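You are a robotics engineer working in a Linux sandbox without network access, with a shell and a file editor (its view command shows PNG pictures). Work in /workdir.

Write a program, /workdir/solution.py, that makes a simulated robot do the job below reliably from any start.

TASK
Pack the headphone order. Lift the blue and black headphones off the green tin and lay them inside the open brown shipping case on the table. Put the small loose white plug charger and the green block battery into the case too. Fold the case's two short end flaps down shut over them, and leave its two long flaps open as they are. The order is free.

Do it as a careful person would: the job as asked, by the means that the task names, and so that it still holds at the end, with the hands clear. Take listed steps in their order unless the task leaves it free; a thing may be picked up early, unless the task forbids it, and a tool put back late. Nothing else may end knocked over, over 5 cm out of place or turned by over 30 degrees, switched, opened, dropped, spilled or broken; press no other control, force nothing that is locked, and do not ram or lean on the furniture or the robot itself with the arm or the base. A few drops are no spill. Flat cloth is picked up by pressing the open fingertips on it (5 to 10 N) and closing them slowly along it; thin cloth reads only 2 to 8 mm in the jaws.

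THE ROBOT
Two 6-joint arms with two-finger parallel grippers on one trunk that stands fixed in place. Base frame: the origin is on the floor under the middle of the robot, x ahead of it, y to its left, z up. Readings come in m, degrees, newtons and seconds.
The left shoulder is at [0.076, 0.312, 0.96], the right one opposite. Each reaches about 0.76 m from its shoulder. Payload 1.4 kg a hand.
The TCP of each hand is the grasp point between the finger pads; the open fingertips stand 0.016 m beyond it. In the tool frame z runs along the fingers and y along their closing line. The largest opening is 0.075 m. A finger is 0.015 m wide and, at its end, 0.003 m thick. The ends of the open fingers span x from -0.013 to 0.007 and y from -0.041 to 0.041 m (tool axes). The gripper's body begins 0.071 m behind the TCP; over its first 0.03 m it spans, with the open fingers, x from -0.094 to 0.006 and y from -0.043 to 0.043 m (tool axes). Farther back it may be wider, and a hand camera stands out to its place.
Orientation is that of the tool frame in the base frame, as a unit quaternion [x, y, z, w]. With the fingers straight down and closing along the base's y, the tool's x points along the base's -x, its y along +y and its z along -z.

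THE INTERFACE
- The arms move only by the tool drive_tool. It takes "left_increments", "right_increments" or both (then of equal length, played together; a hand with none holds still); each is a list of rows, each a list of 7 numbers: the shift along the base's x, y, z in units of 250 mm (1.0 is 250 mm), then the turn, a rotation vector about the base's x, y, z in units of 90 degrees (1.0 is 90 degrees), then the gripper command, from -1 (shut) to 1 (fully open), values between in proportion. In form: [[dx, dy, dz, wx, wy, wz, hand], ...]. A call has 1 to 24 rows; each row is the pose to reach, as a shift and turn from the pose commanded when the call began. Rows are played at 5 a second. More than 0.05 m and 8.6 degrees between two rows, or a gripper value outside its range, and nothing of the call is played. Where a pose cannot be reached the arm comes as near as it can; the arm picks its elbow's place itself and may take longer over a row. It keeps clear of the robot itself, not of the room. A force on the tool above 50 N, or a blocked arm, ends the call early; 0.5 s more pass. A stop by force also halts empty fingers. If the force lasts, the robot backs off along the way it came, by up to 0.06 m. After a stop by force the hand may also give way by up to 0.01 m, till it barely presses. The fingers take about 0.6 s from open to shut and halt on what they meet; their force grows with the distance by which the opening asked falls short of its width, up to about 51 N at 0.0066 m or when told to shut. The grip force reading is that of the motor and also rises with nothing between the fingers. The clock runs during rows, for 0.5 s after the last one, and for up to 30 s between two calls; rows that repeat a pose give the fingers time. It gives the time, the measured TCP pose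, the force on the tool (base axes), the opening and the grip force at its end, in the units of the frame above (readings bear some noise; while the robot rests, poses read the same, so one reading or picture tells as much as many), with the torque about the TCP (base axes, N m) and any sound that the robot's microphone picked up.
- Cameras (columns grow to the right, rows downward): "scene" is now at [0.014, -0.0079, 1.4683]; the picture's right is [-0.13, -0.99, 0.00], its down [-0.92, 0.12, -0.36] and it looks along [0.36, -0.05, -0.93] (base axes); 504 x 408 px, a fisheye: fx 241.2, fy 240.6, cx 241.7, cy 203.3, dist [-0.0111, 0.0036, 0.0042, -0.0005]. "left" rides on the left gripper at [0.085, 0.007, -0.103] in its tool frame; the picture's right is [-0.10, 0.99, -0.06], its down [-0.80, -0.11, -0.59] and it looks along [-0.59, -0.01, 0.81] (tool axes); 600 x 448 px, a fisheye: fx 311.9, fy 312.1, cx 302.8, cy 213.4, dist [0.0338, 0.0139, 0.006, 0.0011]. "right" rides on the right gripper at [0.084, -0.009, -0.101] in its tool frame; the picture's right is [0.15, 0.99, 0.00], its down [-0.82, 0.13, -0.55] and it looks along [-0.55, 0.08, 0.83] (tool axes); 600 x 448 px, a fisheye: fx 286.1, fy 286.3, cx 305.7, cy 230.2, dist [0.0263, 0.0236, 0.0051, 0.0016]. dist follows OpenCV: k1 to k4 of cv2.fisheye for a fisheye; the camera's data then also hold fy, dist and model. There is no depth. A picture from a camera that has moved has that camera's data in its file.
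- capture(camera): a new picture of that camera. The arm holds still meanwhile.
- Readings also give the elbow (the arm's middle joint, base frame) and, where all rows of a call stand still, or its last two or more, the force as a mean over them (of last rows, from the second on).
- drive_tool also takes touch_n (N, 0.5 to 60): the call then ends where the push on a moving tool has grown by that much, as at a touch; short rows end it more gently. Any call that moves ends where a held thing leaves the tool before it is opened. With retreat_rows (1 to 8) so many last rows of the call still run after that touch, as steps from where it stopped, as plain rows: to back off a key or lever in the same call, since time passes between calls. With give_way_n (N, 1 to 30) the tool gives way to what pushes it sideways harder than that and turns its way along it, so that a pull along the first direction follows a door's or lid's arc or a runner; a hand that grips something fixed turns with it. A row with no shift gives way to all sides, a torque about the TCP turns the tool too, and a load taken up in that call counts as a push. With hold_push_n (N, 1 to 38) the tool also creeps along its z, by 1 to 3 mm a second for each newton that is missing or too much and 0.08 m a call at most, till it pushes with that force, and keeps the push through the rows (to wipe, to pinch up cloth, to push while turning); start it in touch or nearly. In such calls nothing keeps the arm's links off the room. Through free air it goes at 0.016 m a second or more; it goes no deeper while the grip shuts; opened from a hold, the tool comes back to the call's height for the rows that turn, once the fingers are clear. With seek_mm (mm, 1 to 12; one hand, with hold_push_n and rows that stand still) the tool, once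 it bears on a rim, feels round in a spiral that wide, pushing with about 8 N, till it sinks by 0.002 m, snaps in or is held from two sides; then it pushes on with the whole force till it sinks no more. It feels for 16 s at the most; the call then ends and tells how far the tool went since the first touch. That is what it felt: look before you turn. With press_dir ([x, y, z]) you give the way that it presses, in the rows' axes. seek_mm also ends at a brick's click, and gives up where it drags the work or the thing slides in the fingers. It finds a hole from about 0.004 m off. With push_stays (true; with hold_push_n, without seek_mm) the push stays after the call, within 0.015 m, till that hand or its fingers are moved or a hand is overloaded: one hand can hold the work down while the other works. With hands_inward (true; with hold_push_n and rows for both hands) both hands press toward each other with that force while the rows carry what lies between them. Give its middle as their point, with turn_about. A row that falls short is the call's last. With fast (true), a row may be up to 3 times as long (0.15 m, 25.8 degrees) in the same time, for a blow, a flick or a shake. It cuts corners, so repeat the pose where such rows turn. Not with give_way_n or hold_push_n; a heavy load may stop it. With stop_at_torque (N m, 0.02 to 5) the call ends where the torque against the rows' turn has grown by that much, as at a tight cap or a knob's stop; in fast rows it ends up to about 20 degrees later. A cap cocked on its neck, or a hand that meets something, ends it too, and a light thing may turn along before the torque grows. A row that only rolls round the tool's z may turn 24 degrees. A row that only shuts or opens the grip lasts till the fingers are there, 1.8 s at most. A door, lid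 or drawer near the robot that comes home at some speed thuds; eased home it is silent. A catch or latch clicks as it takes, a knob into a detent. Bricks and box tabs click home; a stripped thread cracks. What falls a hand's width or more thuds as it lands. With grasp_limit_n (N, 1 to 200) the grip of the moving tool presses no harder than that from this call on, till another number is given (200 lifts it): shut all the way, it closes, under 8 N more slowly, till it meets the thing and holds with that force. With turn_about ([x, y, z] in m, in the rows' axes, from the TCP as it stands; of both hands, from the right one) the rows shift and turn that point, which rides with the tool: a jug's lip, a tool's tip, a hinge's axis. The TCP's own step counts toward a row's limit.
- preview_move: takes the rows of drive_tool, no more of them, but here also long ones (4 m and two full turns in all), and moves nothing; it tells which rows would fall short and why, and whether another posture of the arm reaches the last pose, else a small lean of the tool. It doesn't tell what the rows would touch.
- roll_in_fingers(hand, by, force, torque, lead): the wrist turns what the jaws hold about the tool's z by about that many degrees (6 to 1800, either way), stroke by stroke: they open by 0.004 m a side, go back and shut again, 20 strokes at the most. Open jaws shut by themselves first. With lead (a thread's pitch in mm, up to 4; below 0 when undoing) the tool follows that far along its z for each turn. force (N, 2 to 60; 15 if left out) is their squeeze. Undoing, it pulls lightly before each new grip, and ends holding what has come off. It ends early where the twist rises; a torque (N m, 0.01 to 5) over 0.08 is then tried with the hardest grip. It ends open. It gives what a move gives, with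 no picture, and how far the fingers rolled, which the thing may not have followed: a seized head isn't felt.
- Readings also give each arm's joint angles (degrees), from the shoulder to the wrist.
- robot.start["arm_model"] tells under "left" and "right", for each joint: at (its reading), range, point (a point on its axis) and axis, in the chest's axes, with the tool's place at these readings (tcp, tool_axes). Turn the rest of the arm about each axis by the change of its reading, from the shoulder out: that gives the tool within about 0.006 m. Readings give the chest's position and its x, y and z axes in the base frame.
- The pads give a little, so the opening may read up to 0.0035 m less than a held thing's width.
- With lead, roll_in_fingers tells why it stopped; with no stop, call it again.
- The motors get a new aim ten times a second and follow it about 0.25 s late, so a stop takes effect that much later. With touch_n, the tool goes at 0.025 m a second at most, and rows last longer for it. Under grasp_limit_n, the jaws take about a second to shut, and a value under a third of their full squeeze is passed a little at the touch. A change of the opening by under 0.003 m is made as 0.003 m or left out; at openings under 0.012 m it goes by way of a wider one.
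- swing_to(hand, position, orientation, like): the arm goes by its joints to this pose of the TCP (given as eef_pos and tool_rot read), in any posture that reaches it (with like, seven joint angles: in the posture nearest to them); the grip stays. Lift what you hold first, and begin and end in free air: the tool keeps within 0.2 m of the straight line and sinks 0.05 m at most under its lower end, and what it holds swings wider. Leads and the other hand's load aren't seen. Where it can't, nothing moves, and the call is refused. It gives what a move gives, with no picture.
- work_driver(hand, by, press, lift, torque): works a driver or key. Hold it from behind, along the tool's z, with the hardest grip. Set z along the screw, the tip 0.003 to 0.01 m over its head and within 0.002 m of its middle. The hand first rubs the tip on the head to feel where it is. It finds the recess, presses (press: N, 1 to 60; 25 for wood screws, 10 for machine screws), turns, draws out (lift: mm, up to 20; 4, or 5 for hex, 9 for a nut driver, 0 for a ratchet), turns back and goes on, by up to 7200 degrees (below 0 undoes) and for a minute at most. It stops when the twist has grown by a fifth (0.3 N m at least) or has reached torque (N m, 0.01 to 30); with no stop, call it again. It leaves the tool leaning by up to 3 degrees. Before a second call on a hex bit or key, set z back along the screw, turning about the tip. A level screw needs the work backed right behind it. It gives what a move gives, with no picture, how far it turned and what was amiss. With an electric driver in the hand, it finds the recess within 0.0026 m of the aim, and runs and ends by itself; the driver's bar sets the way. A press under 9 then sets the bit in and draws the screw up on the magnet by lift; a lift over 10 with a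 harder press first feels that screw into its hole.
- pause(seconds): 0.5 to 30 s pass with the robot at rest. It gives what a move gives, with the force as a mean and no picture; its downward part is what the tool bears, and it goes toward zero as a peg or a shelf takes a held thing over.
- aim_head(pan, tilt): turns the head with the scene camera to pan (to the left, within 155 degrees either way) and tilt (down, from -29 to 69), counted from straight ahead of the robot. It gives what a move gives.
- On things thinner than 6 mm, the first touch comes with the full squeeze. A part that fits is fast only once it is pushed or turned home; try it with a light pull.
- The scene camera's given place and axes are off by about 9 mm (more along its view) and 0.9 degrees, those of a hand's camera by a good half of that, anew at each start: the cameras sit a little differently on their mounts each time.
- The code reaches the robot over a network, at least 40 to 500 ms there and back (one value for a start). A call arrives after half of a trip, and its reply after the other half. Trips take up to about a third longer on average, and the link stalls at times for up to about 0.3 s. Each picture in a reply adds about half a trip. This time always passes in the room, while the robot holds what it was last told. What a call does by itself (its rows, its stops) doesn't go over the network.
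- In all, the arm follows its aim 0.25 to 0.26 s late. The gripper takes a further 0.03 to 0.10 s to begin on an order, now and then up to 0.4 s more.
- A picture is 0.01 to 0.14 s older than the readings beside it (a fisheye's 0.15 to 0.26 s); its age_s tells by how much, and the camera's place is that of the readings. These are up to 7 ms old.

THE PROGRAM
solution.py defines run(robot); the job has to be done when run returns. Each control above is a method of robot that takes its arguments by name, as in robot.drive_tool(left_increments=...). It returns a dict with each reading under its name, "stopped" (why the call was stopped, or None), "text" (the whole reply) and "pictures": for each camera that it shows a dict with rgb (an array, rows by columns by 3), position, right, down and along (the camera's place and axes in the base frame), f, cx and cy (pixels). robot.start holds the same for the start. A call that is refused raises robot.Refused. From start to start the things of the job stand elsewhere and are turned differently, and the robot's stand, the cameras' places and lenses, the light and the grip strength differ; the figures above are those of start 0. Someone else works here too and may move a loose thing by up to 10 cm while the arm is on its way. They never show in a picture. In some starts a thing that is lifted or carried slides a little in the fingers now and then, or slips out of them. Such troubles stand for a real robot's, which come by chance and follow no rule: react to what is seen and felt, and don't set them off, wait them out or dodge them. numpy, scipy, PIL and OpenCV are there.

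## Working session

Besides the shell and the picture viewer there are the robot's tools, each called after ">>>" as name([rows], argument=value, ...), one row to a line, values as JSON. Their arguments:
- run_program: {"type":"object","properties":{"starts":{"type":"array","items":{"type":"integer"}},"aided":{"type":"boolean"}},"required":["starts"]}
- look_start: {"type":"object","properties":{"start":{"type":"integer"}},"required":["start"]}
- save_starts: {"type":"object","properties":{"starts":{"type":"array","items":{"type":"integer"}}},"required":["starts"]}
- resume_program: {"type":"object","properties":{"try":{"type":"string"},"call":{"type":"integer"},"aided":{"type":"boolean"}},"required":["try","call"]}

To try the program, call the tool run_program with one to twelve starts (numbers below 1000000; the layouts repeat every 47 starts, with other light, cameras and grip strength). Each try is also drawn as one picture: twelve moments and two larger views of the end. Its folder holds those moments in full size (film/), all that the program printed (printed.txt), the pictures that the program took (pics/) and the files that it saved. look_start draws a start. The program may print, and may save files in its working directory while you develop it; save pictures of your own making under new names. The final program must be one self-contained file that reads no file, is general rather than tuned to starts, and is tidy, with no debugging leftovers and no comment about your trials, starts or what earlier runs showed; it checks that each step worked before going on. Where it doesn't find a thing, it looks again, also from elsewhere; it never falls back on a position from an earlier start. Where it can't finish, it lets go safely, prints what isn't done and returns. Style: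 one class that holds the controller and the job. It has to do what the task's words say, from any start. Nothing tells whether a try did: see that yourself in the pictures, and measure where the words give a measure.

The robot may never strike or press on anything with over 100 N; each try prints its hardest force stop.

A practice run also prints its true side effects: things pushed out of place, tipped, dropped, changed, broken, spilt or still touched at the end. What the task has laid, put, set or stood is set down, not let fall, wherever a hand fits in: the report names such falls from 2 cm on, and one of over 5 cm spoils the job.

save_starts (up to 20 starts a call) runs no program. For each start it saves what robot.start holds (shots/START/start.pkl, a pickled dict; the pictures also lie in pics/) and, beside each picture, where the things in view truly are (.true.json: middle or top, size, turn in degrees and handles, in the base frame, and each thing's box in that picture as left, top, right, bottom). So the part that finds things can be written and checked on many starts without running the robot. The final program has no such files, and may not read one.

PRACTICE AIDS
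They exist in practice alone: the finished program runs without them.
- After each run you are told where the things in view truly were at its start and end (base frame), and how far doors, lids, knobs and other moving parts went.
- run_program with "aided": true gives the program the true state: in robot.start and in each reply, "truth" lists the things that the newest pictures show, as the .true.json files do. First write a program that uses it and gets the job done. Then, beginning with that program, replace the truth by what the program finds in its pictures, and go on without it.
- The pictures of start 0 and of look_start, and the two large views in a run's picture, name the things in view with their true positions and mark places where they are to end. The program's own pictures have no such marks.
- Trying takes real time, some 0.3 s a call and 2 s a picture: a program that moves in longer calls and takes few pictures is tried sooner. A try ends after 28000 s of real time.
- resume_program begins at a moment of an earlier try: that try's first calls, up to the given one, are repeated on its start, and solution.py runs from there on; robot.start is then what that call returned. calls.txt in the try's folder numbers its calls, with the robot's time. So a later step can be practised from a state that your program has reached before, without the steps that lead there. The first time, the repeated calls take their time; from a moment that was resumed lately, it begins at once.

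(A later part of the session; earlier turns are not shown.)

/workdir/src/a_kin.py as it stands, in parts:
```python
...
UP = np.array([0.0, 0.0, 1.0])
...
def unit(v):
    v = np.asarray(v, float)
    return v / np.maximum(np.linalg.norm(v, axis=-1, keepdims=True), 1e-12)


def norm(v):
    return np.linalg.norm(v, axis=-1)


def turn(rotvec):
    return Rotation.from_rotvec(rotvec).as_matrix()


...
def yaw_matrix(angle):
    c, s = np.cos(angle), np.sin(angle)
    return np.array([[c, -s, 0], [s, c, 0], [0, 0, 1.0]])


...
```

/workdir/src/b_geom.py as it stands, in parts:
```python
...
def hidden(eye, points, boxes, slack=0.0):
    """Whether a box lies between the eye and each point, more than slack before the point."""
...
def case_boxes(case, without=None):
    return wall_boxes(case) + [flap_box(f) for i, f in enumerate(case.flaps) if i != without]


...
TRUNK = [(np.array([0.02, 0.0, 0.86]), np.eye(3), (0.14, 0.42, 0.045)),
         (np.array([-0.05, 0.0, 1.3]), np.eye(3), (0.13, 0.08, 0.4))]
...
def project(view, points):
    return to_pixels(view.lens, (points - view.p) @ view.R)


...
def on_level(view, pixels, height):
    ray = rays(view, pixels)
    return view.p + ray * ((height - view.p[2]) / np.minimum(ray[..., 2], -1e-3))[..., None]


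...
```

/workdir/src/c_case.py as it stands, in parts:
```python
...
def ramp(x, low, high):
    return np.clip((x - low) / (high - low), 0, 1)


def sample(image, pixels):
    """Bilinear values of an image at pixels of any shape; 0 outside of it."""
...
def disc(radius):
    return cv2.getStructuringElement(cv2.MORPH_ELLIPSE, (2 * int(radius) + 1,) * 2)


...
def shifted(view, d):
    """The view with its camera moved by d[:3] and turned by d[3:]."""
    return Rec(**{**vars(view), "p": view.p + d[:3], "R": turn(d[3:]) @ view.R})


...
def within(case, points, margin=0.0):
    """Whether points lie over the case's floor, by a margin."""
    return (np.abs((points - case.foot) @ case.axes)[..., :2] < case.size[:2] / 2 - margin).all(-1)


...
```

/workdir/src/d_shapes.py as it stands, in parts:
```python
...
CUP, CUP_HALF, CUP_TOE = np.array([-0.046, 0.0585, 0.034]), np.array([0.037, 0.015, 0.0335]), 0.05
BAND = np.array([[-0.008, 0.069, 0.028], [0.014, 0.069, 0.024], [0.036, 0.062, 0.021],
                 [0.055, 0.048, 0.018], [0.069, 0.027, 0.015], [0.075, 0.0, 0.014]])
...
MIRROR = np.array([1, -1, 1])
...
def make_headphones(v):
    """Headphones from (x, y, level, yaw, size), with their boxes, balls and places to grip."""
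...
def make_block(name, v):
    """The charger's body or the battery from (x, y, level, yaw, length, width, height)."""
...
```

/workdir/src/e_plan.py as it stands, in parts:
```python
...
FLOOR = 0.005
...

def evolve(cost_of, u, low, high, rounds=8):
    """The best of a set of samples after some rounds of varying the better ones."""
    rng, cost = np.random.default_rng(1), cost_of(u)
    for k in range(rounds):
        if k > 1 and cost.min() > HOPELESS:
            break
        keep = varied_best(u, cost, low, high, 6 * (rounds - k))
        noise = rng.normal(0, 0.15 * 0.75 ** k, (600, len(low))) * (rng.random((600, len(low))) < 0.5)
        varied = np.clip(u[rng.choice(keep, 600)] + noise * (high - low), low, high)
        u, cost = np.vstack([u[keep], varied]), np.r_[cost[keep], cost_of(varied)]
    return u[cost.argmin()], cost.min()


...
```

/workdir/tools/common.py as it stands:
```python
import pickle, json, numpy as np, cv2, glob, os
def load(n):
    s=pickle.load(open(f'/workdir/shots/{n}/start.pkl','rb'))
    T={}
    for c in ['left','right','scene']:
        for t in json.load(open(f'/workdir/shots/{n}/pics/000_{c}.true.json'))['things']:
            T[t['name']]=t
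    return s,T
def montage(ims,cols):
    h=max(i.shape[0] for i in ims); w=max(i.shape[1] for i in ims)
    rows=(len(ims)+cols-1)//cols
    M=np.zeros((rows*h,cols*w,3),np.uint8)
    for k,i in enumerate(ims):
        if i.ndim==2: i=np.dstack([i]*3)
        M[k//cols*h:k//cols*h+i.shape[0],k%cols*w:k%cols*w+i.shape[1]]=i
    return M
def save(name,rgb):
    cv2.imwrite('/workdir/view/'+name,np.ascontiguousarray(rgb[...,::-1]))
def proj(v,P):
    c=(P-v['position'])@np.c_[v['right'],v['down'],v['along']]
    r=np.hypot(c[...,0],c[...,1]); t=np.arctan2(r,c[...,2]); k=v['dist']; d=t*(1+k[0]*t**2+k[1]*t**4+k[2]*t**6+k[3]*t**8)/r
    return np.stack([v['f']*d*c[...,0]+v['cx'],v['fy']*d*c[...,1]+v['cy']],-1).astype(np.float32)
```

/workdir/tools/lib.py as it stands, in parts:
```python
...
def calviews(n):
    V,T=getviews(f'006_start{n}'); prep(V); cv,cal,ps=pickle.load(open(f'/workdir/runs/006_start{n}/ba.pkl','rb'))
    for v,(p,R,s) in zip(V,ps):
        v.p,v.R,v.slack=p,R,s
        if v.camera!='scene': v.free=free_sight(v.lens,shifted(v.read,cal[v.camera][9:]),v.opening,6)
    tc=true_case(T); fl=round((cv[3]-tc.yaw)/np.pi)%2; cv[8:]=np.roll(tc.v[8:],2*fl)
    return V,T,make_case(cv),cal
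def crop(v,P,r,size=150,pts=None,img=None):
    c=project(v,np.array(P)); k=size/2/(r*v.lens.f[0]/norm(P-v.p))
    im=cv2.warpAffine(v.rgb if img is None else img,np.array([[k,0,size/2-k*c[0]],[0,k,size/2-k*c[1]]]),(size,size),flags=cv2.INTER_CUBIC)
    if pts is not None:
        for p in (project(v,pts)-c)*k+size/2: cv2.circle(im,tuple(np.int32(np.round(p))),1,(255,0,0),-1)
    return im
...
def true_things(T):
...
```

View /workdir/view/a.png

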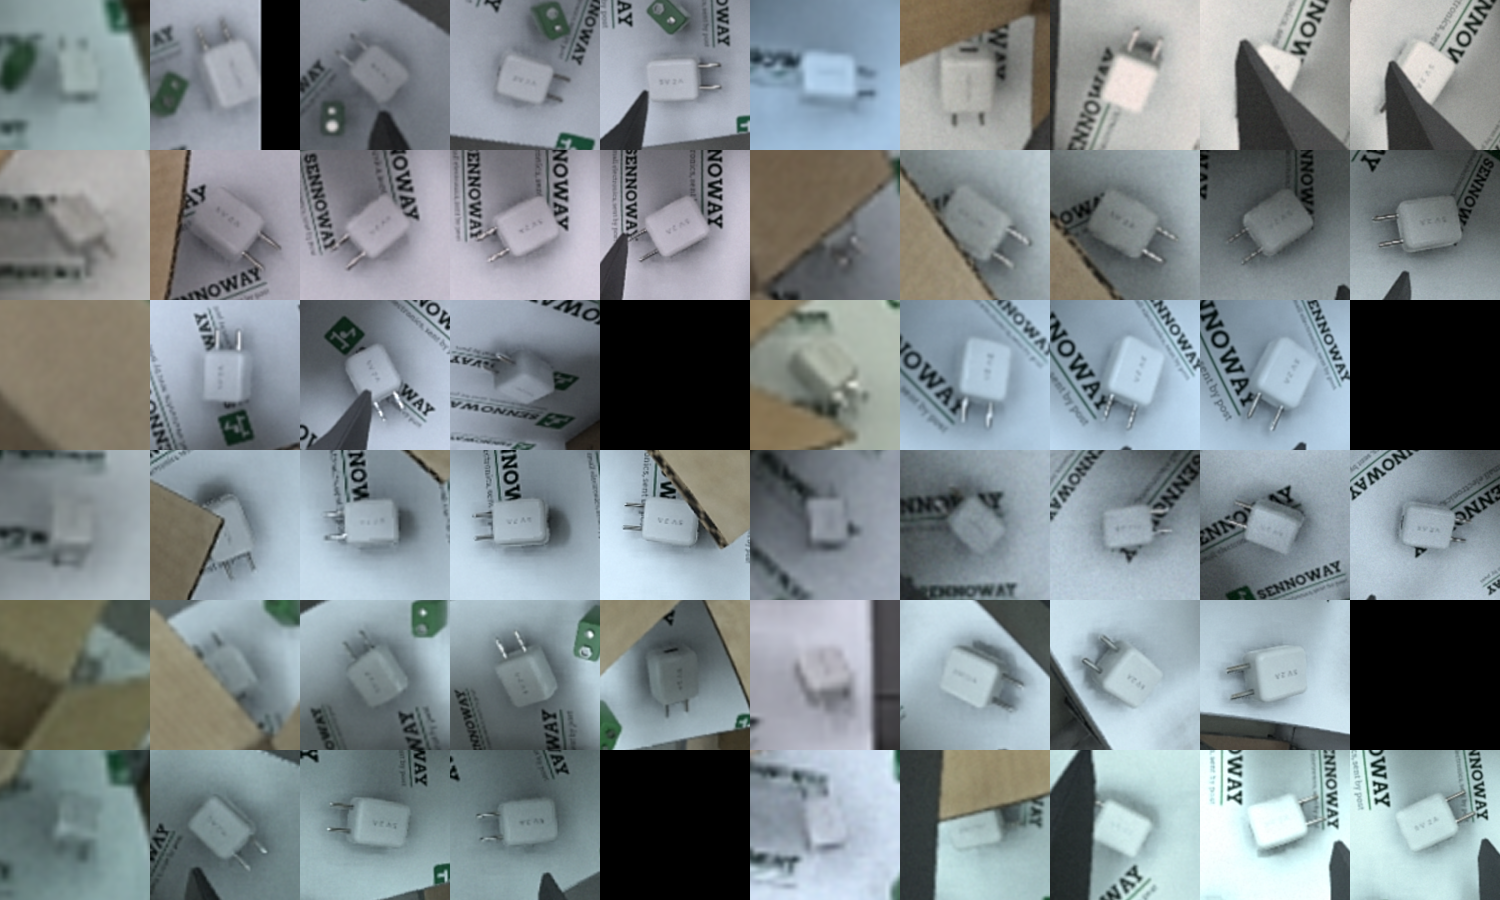

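```bash
cd /workdir && cat > src/h_find.py <<'E'


# ---------------------------------------------------------------- finding the things
# Length, width and height of a block of size 1 on each of its faces, the usual one first.
BLOCKS = {"battery": np.array([[0.0255, 0.0165, 0.043], [0.043, 0.0255, 0.0165], [0.043, 0.0165, 0.0255]]),
          "charger": np.array([[0.043, 0.034, 0.0235], [0.043, 0.0235, 0.034], [0.034, 0.0235, 0.043]])}
BLUE, BLACK, GREEN, PALE = range(4)


def in_sight(view, case, height):
    """1 where a picture shows a level, unhidden by the hand or the case."""
    cols, rows = view.lens.size
    pixels = np.dstack(np.meshgrid(np.arange(1.5, cols, 4), np.arange(1.5, rows, 4)))
    covered = hidden(view.p, on_level(view, pixels, height), case_boxes(case) + TRUNK[:1])
    return view.free * cv2.resize(1 - cv2.dilate(covered.astype(np.float32), disc(1)), (int(cols), int(rows)))


def colour_classes(view):
    """How blue, black, green and pale each pixel is."""
    light = cv2.GaussianBlur(view.grey, (0, 0), 1.0)
    light /= np.percentile(light[view.free > 0], 80)
    blue = ramp(view.blue, 0.15, 0.3) * ramp(view.blue - view.red, 0.25, 0.45)
    green = ramp(view.red, -0.05, -0.15) * ramp(view.blue, -0.04, -0.11)
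    black = ramp(light, 0.45, 0.3) * ramp(view.red, -0.25, -0.12) * (1 - blue)
    pale = ramp(light, 0.5, 0.8) * ramp(np.abs(view.red - view.blue), 0.3, 0.2) * (1 - green)
    return np.dstack([blue, black, green, pale])


def headphone_patches():
    """Points on the headphones, their outward areas and their colours."""
    patches, toe = [], yaw_matrix(CUP_TOE)
    for angle in np.arange(14) * np.pi / 7:
        ring = np.array([np.cos(angle), 0, np.sin(angle)])
        for side, colour in ((1, BLUE), (-1, BLACK)):
            axis = np.array([0, side, 0])
            for radius, offset, facing, area in ((1, 0.2, 0, 9e-5), (0.97, 0.6, 0.3, 9e-5),
                                                 (0.85, 0.9, 1.1, 11e-5), (0.5, 1, np.pi / 2, 14e-5)):
                patches.append((CUP + toe @ (CUP_HALF * (radius * ring + offset * axis)),
                                area * toe @ (np.cos(facing) * ring + np.sin(facing) * axis), colour))
    for k, (a, b) in enumerate(zip(BAND, BAND[1:])):
        outward, (thick, high) = np.cross(UP, unit(b - a)), (0.005, 0.016) if k < 2 else (0.011, 0.026)
        for part in (1 / 6, 1 / 2, 5 / 6):
            for way, offset, width in ((UP, high * UP, thick), *((s * outward, s * thick * outward + z * high * UP, high / 2)
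                                                                for s in (1, -1) for z in (0.5, -0.5))):
                patches.append((a + part * (b - a) + offset / 2, way * width * norm(b - a) / 3,
                                BLUE if k + part < 2.7 else BLACK))
    points, areas, colours = map(np.array, zip(*patches))
    return np.vstack([points, points * MIRROR]), np.vstack([areas, areas * MIRROR]), np.r_[colours, colours]


def block_patches(size, colour):
    face = np.array([[1, y, z] for y in np.linspace(-0.8, 0.8, 5) for z in np.linspace(-0.8, 0.8, 5)])
    points = np.vstack([np.roll(sign * face, k, 1) for k in range(3) for sign in (1, -1)][:5])
    return (points + UP) * size / 2, np.trunc(points) * size.prod() / size / len(face), np.full(len(points), colour)


def placed(u, points):
    """Points of a shape turned and sized by each sample (x, y, level, yaw, size), not yet shifted."""
    return (points @ np.swapaxes(turn(u[:, 3:4] * UP), 1, 2) * u[:, 4, None, None]).astype(np.float32)


def cover(views, layers, patches, u):
    """For each sample of a shape's pose, its area that has the right colour and its area in sight, in all views."""
    points, areas = placed(u, patches[0]) + u[:, None, :3], placed(u, patches[1]) * u[:, 4, None, None]
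    right = seen = 0
    for view, (classes, sight) in zip(views, layers):
        ray, pixels = view.p - points, project(view, points)
        weight = np.maximum(np.einsum("ijk,ijk->ij", areas, ray), 0) * sample(sight, pixels)
        weight *= (norm(view.p - u[:, :3]) ** -3 * view.lens.f[0] ** 2)[:, None]
        right += (weight * sample(classes, pixels)[:, np.arange(points.shape[1]), patches[2]]).sum(1)
        seen += weight.sum(1)
    return right, seen


def pose_limits(place, reach, levels, yaw=0.0, swing=np.pi):
    return (np.r_[place[:2] - reach, levels[0], yaw - swing, 0.9], np.r_[place[:2] + reach, levels[1], yaw + swing, 1.27])


def fit_patches(views, layers, patches, low, high):
    """The pose of a coloured shape that suits the views best, and the share of it that has the right colour."""
    def misfit(u):
        right, seen = cover(views, layers, patches, u)
        return 0.5 * seen - right

    best = evolve(misfit, np.random.default_rng(0).uniform(low, high, (1500, 5)), low, high, 8, 200)[0]
    right, seen = cover(views, layers, patches, best[None])
    return best, right[0] / (seen[0] + 20)


def fit_headphones(views, case, place, reach):
    layers = [(colour_classes(view), in_sight(view, case, place[2])) for view in views]
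    limits = pose_limits(place, reach, case.table + np.array([-0.005, 0.075]))
    u, quality = fit_patches(views, layers, headphone_patches(), *limits)
    return Rec(**vars(make_headphones(u)), quality=quality)


def fit_by_colour(name, size, views, case, place, reach):
    """A block by its colour, which must not go on round it."""
    level = case.table + FLOOR * within(case, place)
    layers = [(colour_classes(view), in_sight(view, case, level + size[2] / 2)) for view in views]
    patches = block_patches(size, GREEN if name == "battery" else PALE)
    u, quality = fit_patches(views, layers, patches, *pose_limits(place, reach, level + np.array([-0.003, 0.003])))
    right, seen = cover(views, layers, patches, np.array([u, u * [1, 1, 1, 1, 1.8] - [0, 0, 0.4 * size[2], 0, 0]]))
    quality -= 0.7 * (right[1] - right[0]) / (seen[1] - seen[0] + 20)
    return Rec(**vars(make_block(name, np.r_[u[:4], u[4] * size])), quality=quality)
E
python - <<'E'
s=open('/workdir/src/e_plan.py').read()
s=s.replace("def evolve(cost_of, u, low, high, rounds=8):","def evolve(cost_of, u, low, high, rounds=8, count=600):").replace("(600, len(low))) * (rng.random((600, len(low)))","(count, len(low))) * (rng.random((count, len(low)))").replace("rng.choice(keep, 600)","rng.choice(keep, count)")
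open('/workdir/src/e_plan.py','w').write(s)
E
cd tools && cat > t_fit.py <<'E'
from lib import *
ims=[]; rng=np.random.default_rng(0)
def err(a,b,m=2*np.pi): d=a.v-b.v; return '%s %4d %s q%.2f'%((1000*d[:3]).round(),np.degrees((d[3]+m/2)%m-m/2),(a.v[4]/b.v[4]).round(2),a.quality)
for n in range(12):
    V,T,case,cal=calviews(n); th=true_things(T); t=th['headphones']; vs=[v for v in V if v.tag=='headphones']; o=f'{n:2d} '; t0=time.time()
    for w in (vs[:1],vs[:2],vs[2:]):
        f=fit_headphones(w,case,t.middle+rng.uniform(-.04,.04,3)*[1,1,0],0.07); o+=err(f,t)+' | '
        P,A,C=headphone_patches(); u=f.v[None]; P=placed(u,P)[0]+f.v[:3]; A=placed(u,A)[0]; v=w[-1]; c=colour_classes(v)
        ims.append(crop(v,t.middle,0.13,240,P[((v.p-P)*A).sum(1)>0],img=np.uint8(np.dstack([c[...,1]*128,c[...,1]*128+c[...,2]*100,c[...,0]*255]))))
    t=th['battery']; vs=[v for v in V if v.tag=='block battery']
    for w in (vs[:1],vs[:2]):
        o+=err(fit_by_colour('battery',BLOCKS['battery'][0],w,case,t.middle+rng.uniform(-.01,.01,3),0.025),t,np.pi)+' | '
    print(o,[round(fit_by_colour('battery',s,w,case,t.middle,0.025).quality,2) for s in BLOCKS['battery'][1:]],'%.1fs'%(time.time()-t0),flush=True)
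save('a.png',montage(ims,6))
E
python t_fit.py
```

```text
 0 [  8.   2. -26.]   -1 1.05 q0.82 | [ 3.  1. 14.]    0 0.95 q0.79 | [ 1.  5. 10.]    1 0.95 q0.91 | [ 2. -3. -0.]   -1 0.94 q0.98 | [ 0. -2.  3.]   -1 0.92 q1.01 |  [0.7, 0.68] 0.9s
 1 [-3. -2.  6.]    0 0.97 q0.80 | [-9. -2. 22.]    0 0.92 q0.82 | [  2.   4. -14.]   -1 1.1 q0.81 | [-4. -1.  3.]   -1 0.97 q0.99 | [-5. -1.  6.]    0 0.97 q1.00 |  [0.6, 0.76] 0.7s
 2 [  3.   1. -13.]    0 1.03 q0.83 | [  3.   2. -10.]    1 1.03 q0.80 | [  2.   3. -13.]    1 1.03 q0.80 | [-2. -3. -1.]   -3 0.92 q0.66 | [ 0.  0. -0.]   -1 0.92 q0.82 |  [0.51, 0.64] 0.8s
 3 [2. 2. 5.]    0 0.97 q0.76 | [ 6. 13. -7.]   14 0.99 q0.45 | [  7.   5. -24.]    0 1.1 q0.73 | [-2.  1. -0.]    0 0.82 q0.51 | [ 2.  2. -1.]   -1 1.0 q0.79 |  [0.65, 0.73] 0.8s
 4 [  5.   2. -26.]    1 1.07 q0.87 | [  2.   3. -27.]    0 1.08 q0.81 | [-5.  5. 22.]    0 0.93 q0.87 | [-5.  2.  1.]   -3 1.09 q0.82 | [-1. -1.  3.]   -1 0.97 q0.91 |  [0.68, 0.65] 0.8s
 5 [-1. -1. 14.]    0 0.95 q0.71 | [ 13.  -5. -13.]    0 1.04 q0.73 | [ 24.   1. -18.]    0 1.09 q0.68 | [ 5. -3.  3.]   -2 0.96 q1.03 | [ 6. -5.  1.]    1 0.95 q1.04 |  [0.86, 1.01] 0.8s
 6 [ 18.  -1. -46.]    0 1.11 q0.86 | [  6.  -0. -12.]    0 1.03 q0.85 | [  9.  -8. -19.]    0 1.07 q0.90 | [-2.  2.  5.]   -1 1.01 q0.93 | [-3.  2.  1.]   -2 1.03 q0.95 |  [0.66, 0.76] 0.8s
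 7 [ 35.  -6. -53.]   -4 1.17 q0.73 | [ 19.  -5. -28.]    0 1.11 q0.77 | [ 4. -8. -9.]    0 1.04 q0.86 | [-0. -0.  4.]   -3 0.95 q0.72 | [-1.  0.  3.]    0 0.93 q0.98 |  [0.63, 0.82] 0.8s
 8 [  2.  -1. -45.]    0 1.1 q0.82 | [ -3.   3. -29.]    1 1.08 q0.79 | [  3.  11. -27.]    0 1.12 q0.85 | [-1. -2.  2.]   -2 0.93 q1.00 | [-2. -0. -0.]    1 0.98 q0.99 |  [0.74, 0.78] 0.8s
 9 [ 15.  -2. -15.]    0 1.03 q0.77 | [ 19.  -2. -20.]    0 1.04 q0.77 | [ 21.   3. -16.]    0 1.05 q0.78 | [ 9.  0. -2.]    1 0.9 q0.94 | [ 6. -0. -0.]    0 0.91 q0.99 |  [0.76, 0.8] 0.8s
10 [-9. -1. 20.]    0 0.94 q0.79 | [ 5.  5. -5.]    0 1.03 q0.77 | [  7.  11. -16.]   -1 1.08 q0.77 | [5. 1. 4.]   -2 0.92 q0.90 | [4. 2. 6.]   -1 0.91 q0.96 |  [0.75, 0.7] 0.8s
11 [  4.   2. -15.]   -1 1.04 q0.78 | [  3.   3. -18.]    0 1.05 q0.81 | [  3.  14. -41.]    0 1.19 q0.83 | [2. 1. 5.]    9 0.93 q0.96 | [2. 2. 2.]    9 0.96 q0.92 |  [0.58, 0.75] 0.8s
```

View /workdir/view/a.png

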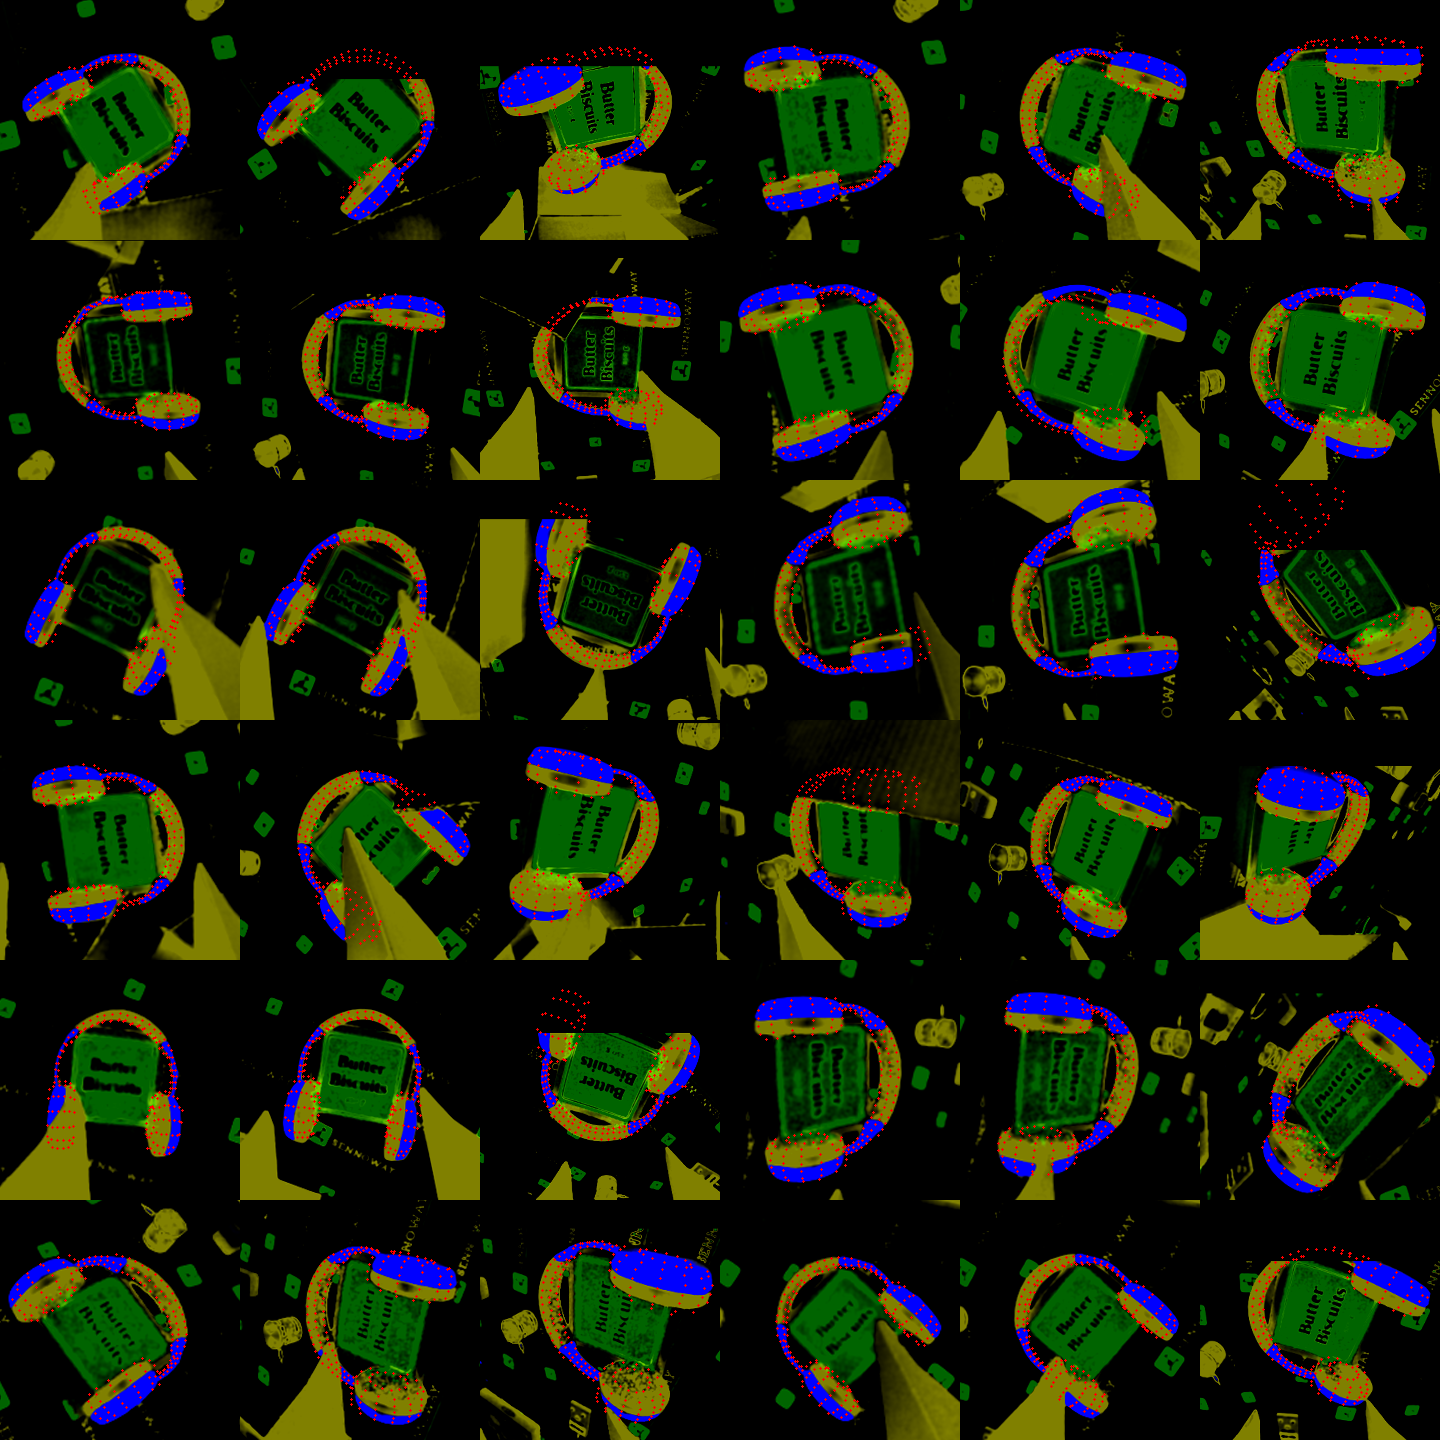

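```bash
cd /workdir && ls -la . src tools runs && wc -l src/*.py && cat src/a_kin.py src/b_geom.py
```

```text
.:
total 104
drwxr-xr-x  9 agent agent  4096 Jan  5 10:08 .
drwxr-xr-x 22 root  root   4096 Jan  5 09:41 ..
drwxr-xr-x  2 agent agent  4096 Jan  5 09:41 pics
drwxr-xr-x 18 agent agent  4096 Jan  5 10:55 runs
drwxr-xr-x 62 agent agent  4096 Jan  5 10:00 shots
-rw-r--r--  1 agent agent 68341 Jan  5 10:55 solution.py
drwxr-xr-x  2 agent agent  4096 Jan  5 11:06 src
drwxr-xr-x  3 agent agent  4096 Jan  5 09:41 start0
drwxr-xr-x  2 agent agent  4096 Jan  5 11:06 tools
drwxr-xr-x  2 agent agent  4096 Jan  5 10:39 view

runs:
total 72
drwxr-xr-x 18 agent agent 4096 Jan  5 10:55 .
drwxr-xr-x  9 agent agent 4096 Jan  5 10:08 ..
drwxr-xr-x  4 agent agent 4096 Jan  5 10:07 004_start0
drwxr-xr-x  4 agent agent 4096 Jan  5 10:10 005_start0
drwxr-xr-x  4 agent agent 4096 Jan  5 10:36 006_start0
drwxr-xr-x  4 agent agent 4096 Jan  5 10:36 006_start1
drwxr-xr-x  4 agent agent 4096 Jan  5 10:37 006_start10
drwxr-xr-x  4 agent agent 4096 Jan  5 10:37 006_start11
drwxr-xr-x  4 agent agent 4096 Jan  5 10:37 006_start2
drwxr-xr-x  4 agent agent 4096 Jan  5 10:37 006_start3
drwxr-xr-x  4 agent agent 4096 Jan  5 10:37 006_start4
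drwxr-xr-x  4 agent agent 4096 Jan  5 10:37 006_start5
drwxr-xr-x  4 agent agent 4096 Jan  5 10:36 006_start6
drwxr-xr-x  4 agent agent 4096 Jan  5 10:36 006_start7
drwxr-xr-x  4 agent agent 4096 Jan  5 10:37 006_start8
drwxr-xr-x  4 agent agent 4096 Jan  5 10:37 006_start9
drwxr-xr-x  4 agent agent 4096 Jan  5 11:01 007_start0
drwxr-xr-x  4 agent agent 4096 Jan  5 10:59 007_start33

src:
total 116
drwxr-xr-x 2 agent agent  4096 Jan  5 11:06 .
drwxr-xr-x 9 agent agent  4096 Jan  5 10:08 ..
-rw-r--r-- 1 agent agent  3370 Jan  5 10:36 a_kin.py
-rw-r--r-- 1 agent agent  8534 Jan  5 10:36 b_geom.py
-rw-r--r-- 1 agent agent 20225 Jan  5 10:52 c_case.py
-rw-r--r-- 1 agent agent  3018 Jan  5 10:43 d_shapes.py
-rw-r--r-- 1 agent agent  3940 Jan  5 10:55 dev.py
-rw-r--r-- 1 agent agent  5804 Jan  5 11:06 e_plan.py
-rw-r--r-- 1 agent agent  6568 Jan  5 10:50 f_flap.py
-rw-r--r-- 1 agent agent  2078 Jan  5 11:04 g_table.py
-rw-r--r-- 1 agent agent  5981 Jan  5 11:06 h_find.py
-rw-r--r-- 1 agent agent 10839 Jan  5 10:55 k_control.py
-rw-r--r-- 1 agent agent  4898 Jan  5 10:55 l_job.py
-rw-r--r-- 1 agent agent  1881 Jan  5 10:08 probe1.py
-rw-r--r-- 1 agent agent  2494 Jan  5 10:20 probe2.py
-rw-r--r-- 1 agent agent  1162 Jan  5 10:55 probe3.py
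-rw-r--r-- 1 agent agent  2790 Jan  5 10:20 probe_base.py

tools:
total 84
drwxr-xr-x 2 agent agent 4096 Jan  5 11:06 .
drwxr-xr-x 9 agent agent 4096 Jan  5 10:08 ..
-rw-r--r-- 1 agent agent 1022 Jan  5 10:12 common.py
-rw-r--r-- 1 agent agent  460 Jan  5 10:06 kin0.py
-rw-r--r-- 1 agent agent 3626 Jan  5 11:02 lib.py
-rw-r--r-- 1 agent agent  347 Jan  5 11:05 t.py
-rw-r--r-- 1 agent agent 2349 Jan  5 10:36 t_ba.py
-rw-r--r-- 1 agent agent 2157 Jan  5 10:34 t_cal.py
-rw-r--r-- 1 agent agent 1953 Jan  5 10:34 t_cal2.py
-rw-r--r-- 1 agent agent 2283 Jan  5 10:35 t_cal3.py
-rw-r--r-- 1 agent agent 1161 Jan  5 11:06 t_fit.py
-rw-r--r-- 1 agent agent  873 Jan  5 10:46 t_flap.py
-rw-r--r-- 1 agent agent  508 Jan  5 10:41 t_hp.py
-rw-r--r-- 1 agent agent  578 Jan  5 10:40 t_lay.py
-rw-r--r-- 1 agent agent  952 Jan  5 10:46 t_plan.py
-rw-r--r-- 1 agent agent 1259 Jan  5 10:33 t_pose.py
-rw-r--r-- 1 agent agent  336 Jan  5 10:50 t_scan.py
-rw-r--r-- 1 agent agent  501 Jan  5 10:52 t_scan2.py
-rw-r--r-- 1 agent agent  280 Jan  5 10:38 t_show.py
-rw-r--r-- 1 agent agent  944 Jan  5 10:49 t_tow.py
-rw-r--r-- 1 agent agent 2159 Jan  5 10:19 truecam.py
   87 src/a_kin.py
  194 src/b_geom.py
  393 src/c_case.py
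   53 src/d_shapes.py
   61 src/dev.py
  116 src/e_plan.py
  121 src/f_flap.py
   39 src/g_table.py
  105 src/h_find.py
  203 src/k_control.py
  110 src/l_job.py
   37 src/probe1.py
   46 src/probe2.py
   20 src/probe3.py
   45 src/probe_base.py
 1630 total
import cv2
import numpy as np
from types import SimpleNamespace as Rec
from scipy import ndimage, optimize
from scipy.sparse import csgraph
from scipy.spatial.transform import Rotation

UP = np.array([0.0, 0.0, 1.0])
HANDS = ("left", "right")

# ---------------------------------------------------------------- arm kinematics
# Joints: turret, shoulder, elbow, wrist pitch, wrist yaw, roll (radians).
TURRET = {"left": np.array([0.06, 0.3, 0.96]), "right": np.array([0.06, -0.3, 0.96])}
SHOULDER, UPPER_ARM, WRIST_LINK = 0.02, 0.264, 0.074
FOREARM, FOREARM_BEND = np.hypot(0.245, 0.06), np.arctan2(0.06, 0.245)
WRIST_TO_TCP = np.array([0.044, 0.0, 0.1663])
JOINT_LOW = np.radians([-140, -85, 17, -85, -85, -115])
JOINT_HIGH = np.radians([140, 115, 168, 85, 85, 115])
FULL_OPENING = 0.075


def unit(v):
    v = np.asarray(v, float)
    return v / np.maximum(np.linalg.norm(v, axis=-1, keepdims=True), 1e-12)


def norm(v):
    return np.linalg.norm(v, axis=-1)


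def turn(rotvec):
    return Rotation.from_rotvec(rotvec).as_matrix()


def rotvec(matrix):
    return Rotation.from_matrix(matrix).as_rotvec()


def heading(angle):
    angle = np.asarray(angle, float)
    return np.stack([np.cos(angle), np.sin(angle), 0 * angle], -1)


def yaw_matrix(angle):
    c, s = np.cos(angle), np.sin(angle)
    return np.array([[c, -s, 0], [s, c, 0], [0, 0, 1.0]])


def forward(base, q):
    """TCP place, tool axes and (shoulder, elbow, wrist pitch, wrist centre, wrist yaw axis)."""
    q = np.asarray(q, float)
    out, side = heading(q[..., 0]), heading(q[..., 0] + np.pi / 2)

    def along(angle):
        return np.sin(angle)[..., None] * out + np.cos(angle)[..., None] * UP

    shoulder = base + SHOULDER * out
    elbow = shoulder + UPPER_ARM * along(q[..., 1])
    wrist = elbow + FOREARM * along(q[..., 1] + q[..., 2] - FOREARM_BEND)
    pitch = q[..., 1] + q[..., 2] + q[..., 3]
    centre = wrist + WRIST_LINK * along(pitch)
    axis = along(pitch + np.pi / 2)
    z = np.cos(q[..., 4:5]) * along(pitch) + np.sin(q[..., 4:5]) * side
    x = np.cos(q[..., 5:6]) * axis + np.sin(q[..., 5:6]) * np.cross(z, axis)
    R = np.stack([x, np.cross(z, x), z], -1)
    return centre + R @ WRIST_TO_TCP, R, (shoulder, elbow, wrist, centre, axis)


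def inverse(base, p, R):
    """Joints for TCP poses, and the room left to the nearest joint end (below 0: out of reach)."""
    w = p - R @ WRIST_TO_TCP - base
    q0 = np.arctan2(w[..., 1], w[..., 0])
    out, side = heading(q0), heading(q0 + np.pi / 2)
    x, z = R[..., 0], R[..., 2]
    q4 = np.arcsin(np.clip((z * side).sum(-1), -1, 1))
    pitch = (np.arctan2((z * out).sum(-1), z[..., 2]) + 0.5) % (2 * np.pi) - 0.5
    r = np.hypot(w[..., 0], w[..., 1]) - SHOULDER - WRIST_LINK * np.sin(pitch)
    h = w[..., 2] - WRIST_LINK * np.cos(pitch)
    cosine = (r * r + h * h - UPPER_ARM ** 2 - FOREARM ** 2) / (2 * UPPER_ARM * FOREARM)
    bend = np.arccos(np.clip(cosine, -1, 1))
    q1 = np.arctan2(r, h) - np.arctan2(FOREARM * np.sin(bend), UPPER_ARM + FOREARM * np.cos(bend))
    q2 = bend + FOREARM_BEND
    axis = np.cos(pitch)[..., None] * out - np.sin(pitch)[..., None] * UP
    q5 = np.arctan2((x * np.cross(z, axis)).sum(-1), (x * axis).sum(-1))
    q = np.stack([q0, q1, q2, pitch - q1 - q2, q4, q5], -1)
    room = np.minimum(q - JOINT_LOW, JOINT_HIGH - q).min(-1) - np.maximum(cosine - 1, 0)
    return q, room


# ---------------------------------------------------------------- shapes and clearances
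# The arm is a set of balls (x, y, z, radius); obstacles are boxes (middle, axes, half sizes).
FINGER_BALLS = np.array([
    [-0.002, 0.001, 0.011, 0.005], [-0.004, 0.001, 0.000, 0.008], [-0.001, 0.003, -0.016, 0.008],
    [-0.018, 0.002, -0.017, 0.008], [-0.004, 0.007, -0.034, 0.011], [-0.022, 0.008, -0.034, 0.011],
    [-0.040, 0.005, -0.039, 0.011], [-0.008, 0.017, -0.060, 0.016], [-0.030, 0.018, -0.060, 0.016],
    [-0.057, 0.010, -0.060, 0.015], [-0.081, 0.005, -0.062, 0.013]])
BODY_BALLS = np.array(
    [[x, y, -0.080, 0.016] for x in (-0.080, -0.056, -0.032, -0.008) for y in (-0.028, 0.028)]
    + [[-0.044, 0, z, 0.032] for z in (-0.100, -0.135, -0.170)]
    + [[x, 0, -0.120, 0.012] for x in (0.0, 0.02, 0.04, 0.06)] + [[0.086, 0, -0.111, 0.026]])
FINGERS = 2 * len(FINGER_BALLS)
FINGERTIP = np.array([-0.002, 0.0, 0.016])
CARD = 0.002


def hand_balls(opening):
    finger = FINGER_BALLS + [0, opening / 2, 0, 0]
    return np.vstack([finger, finger * [1, -1, 1, 1], BODY_BALLS])


def arm_balls(base, q, opening, load=None):
    """Middles and radii of the balls of the fingers, hand, arm and load, in this order."""
    p, R, (shoulder, elbow, wrist, centre, axis) = forward(base, q)
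    links = [(centre - 0.068 * axis, 0.040), ((centre + wrist) / 2, 0.036), (wrist, 0.042)]
    links += [(wrist + t * (elbow - wrist), 0.042) for t in (0.2, 0.4, 0.6, 0.8, 1.0)]
    links += [(elbow + t * (shoulder - elbow), 0.040) for t in (0.25, 0.5)]
    balls = hand_balls(opening)
    middles = [p[..., None, :] + balls[:, :3] @ np.swapaxes(R, -1, -2), np.stack([c for c, _ in links], -2)]
    radii = [balls[:, 3], [r for _, r in links]]
    if load is not None:
        middles.append(p[..., None, :] + load[:, :3] @ np.swapaxes(R, -1, -2))
        radii.append(load[:, 3])
    return np.concatenate(middles, -2), np.concatenate(radii)


def box_distance(points, boxes):
    """Signed distance from points to the nearest of the boxes."""
    flat = np.ascontiguousarray(points.reshape(-1, 3).T, np.float32)
    best = np.full(flat.shape[1], 9.0, np.float32)
    for middle, axes, half in boxes:
        d = np.abs(axes.T.astype(np.float32) @ flat - (middle @ axes).astype(np.float32)[:, None])
        d -= np.asarray(half, np.float32)[:, None]
        inside = np.minimum(d.max(0), 0)
        np.maximum(d, 0, out=d)
        np.minimum(best, np.sqrt(np.einsum("ij,ij->j", d, d)) + inside, out=best)
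    return best.reshape(points.shape[:-1])


def clearance(base, q, opening, boxes, load=None):
    middles, radii = arm_balls(base, q, opening, load)
    return (box_distance(middles, boxes) - radii).min(-1)


def hidden(eye, points, boxes, slack=0.0):
    """Whether a box lies between the eye and each point, more than slack before the point."""
    ray = points - eye
    end = 1 - slack / norm(ray)
    blocked = np.zeros(ray.shape[:-1], bool)
    for middle, axes, half in boxes:
        origin, direction = (eye - middle) @ axes, ray @ axes + 1e-12
        mid, span = -origin / direction, np.asarray(half) / np.abs(direction)
        near, far = (mid - span).max(-1), (mid + span).min(-1)
        blocked |= (near < far) & (far > 0) & (near < end)
    return blocked


def make_case(v):
    """The case from (x, y, table height, yaw, length, width, height, flap length, four flap angles).

    Flaps 0 and 2 are the short ones. A flap's angle is 0 upright and -90 degrees when shut.
    """
    v = np.array(v, float)
    case = Rec(v=v, foot=v[:3], table=v[2], yaw=v[3], size=v[4:7], rim=v[2] + v[6],
               axes=yaw_matrix(v[3]), flaps=[])
    for i in range(4):
        out, side = heading(v[3] + i * np.pi / 2), heading(v[3] + (i + 1) * np.pi / 2)
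        wall, corner = v[:3] + out * v[4 + i % 2] / 2, v[5 - i % 2] / 2
        case.flaps.append(Rec(
            out=out, side=side, wall=wall, corner=corner, length=v[7], angle=v[8 + i],
            half=0.985 * corner - (0 if i % 2 else 2 * CARD),
            hinge=wall + UP * v[6] + CARD * (2 * UP if i % 2 else 0.3 * out),
            up=np.sin(v[8 + i]) * out + np.cos(v[8 + i]) * UP))
    return case


def flap_box(flap):
    axes = np.column_stack([flap.side, flap.up, np.cross(flap.side, flap.up)])
    return flap.hinge + flap.up * flap.length / 2, axes, (flap.half, flap.length / 2, CARD)


def wall_boxes(case):
    height = case.size[2] / 2
    return [(f.wall + UP * height, np.column_stack([f.out, f.side, UP]), (CARD, f.corner, height))
            for f in case.flaps]


def case_boxes(case, without=None):
    return wall_boxes(case) + [flap_box(f) for i, f in enumerate(case.flaps) if i != without]


def table_box(height):
    return np.array([0.0, 0.0, height - 0.5]), np.eye(3), (3.0, 3.0, 0.5)


TRUNK = [(np.array([0.02, 0.0, 0.86]), np.eye(3), (0.14, 0.42, 0.045)),
         (np.array([-0.05, 0.0, 1.3]), np.eye(3), (0.13, 0.08, 0.4))]
TRUNK += [(TURRET[hand] - 0.02 * UP, np.eye(3), (0.06, 0.05, 0.06)) for hand in HANDS]


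# ---------------------------------------------------------------- paths in joint space
JOINT_LEVER = np.array([0.5, 0.5, 0.4, 0.25, 0.2, 0.13])


def joint_steps(a, b, step):
    count = int(norm((b - a) * JOINT_LEVER) / step) + 2
    return a + np.linspace(0, 1, count)[:, None] * (b - a)


def plan_path(base, start, goal, opening, boxes, load=None, margin=0.035):
    """Corners of a clear path between two postures (a lazily checked road map), or None."""
    ends = np.array([start, goal])
    at_ends = clearance(base, ends, opening, boxes, load)

    def clear(q):
        away = norm((q[:, None] - ends) * JOINT_LEVER)
        wanted = np.minimum((at_ends - 0.004 + 0.12 * away).min(1), margin)
        return clearance(base, q, opening, boxes, load) > wanted

    if clear(joint_steps(start, goal, 0.01)).all():
        return ends
    rng = np.random.default_rng(0)
    for count, spread in ((120, 0.07), (300, 0.14)):
        t = np.clip(rng.uniform(-0.3, 1.3, (count, 1)), 0, 1)
        nodes = start + t * (goal - start) + rng.normal(0, spread, (count, 6)) / np.maximum(JOINT_LEVER, 0.3)
        nodes[:, 1] -= rng.uniform(0, 6 * spread, count)
        nodes = np.clip(nodes, JOINT_LOW, JOINT_HIGH)
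        nodes = np.vstack([ends, nodes[clear(nodes)]])
        length = norm((nodes[:, None] - nodes) * JOINT_LEVER) ** 1.3 + 0.02
        checked = set()
        for _ in range(500):
            total, before = csgraph.dijkstra(length, indices=0, return_predecessors=True)
            if not np.isfinite(total[1]):
                break
            way = [1]
            while way[-1] != 0:
                way.append(before[way[-1]])
            for a, b in zip(way, way[1:]):
                if (a, b) not in checked and not clear(joint_steps(nodes[a], nodes[b], 0.01)).all():
                    length[a, b] = length[b, a] = 0
                    break
                checked.add((a, b))
            else:
                return nodes[way[::-1]]
    return None


# ---------------------------------------------------------------- cameras
def to_pixels(lens, c):
    """Fisheye pixels of points given in a camera's own axes."""
    r = np.maximum(np.hypot(c[..., 0], c[..., 1]), 1e-9)
    t = np.minimum(np.arctan2(r, c[..., 2]), 1.6)
    s, k = t * t, lens.dist
    scale = t * (1 + s * (k[0] + s * (k[1] + s * (k[2] + s * k[3])))) / r
    return c[..., :2] * scale[..., None] * lens.f + lens.centre


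def project(view, points):
    return to_pixels(view.lens, (points - view.p) @ view.R)


def rays(view, pixels):
    m = (np.asarray(pixels, float) - view.lens.centre) / view.lens.f
    d = np.maximum(norm(m), 1e-9)
    t, k = d, view.lens.dist
    for _ in range(8):
        s = t * t
        t = d / (1 + s * (k[0] + s * (k[1] + s * (k[2] + s * k[3]))))
    return np.concatenate([m * (np.sin(t) / d)[..., None], np.cos(t)[..., None]], -1) @ view.R.T


def on_level(view, pixels, height):
    ray = rays(view, pixels)
    return view.p + ray * ((height - view.p[2]) / np.minimum(ray[..., 2], -1e-3))[..., None]


def read_picture(picture):
    lens = Rec(f=np.array([picture["f"], picture.get("fy", picture["f"])]),
               centre=np.array([picture["cx"], picture["cy"]]), dist=np.array(picture["dist"]),
               size=np.array(picture["rgb"].shape[1::-1]))
    R = Rotation.from_matrix(np.column_stack([picture["right"], picture["down"], picture["along"]]))
    return Rec(lens=lens, rgb=np.asarray(picture["rgb"]), p=np.array(picture["position"], float), R=R.as_matrix())
```

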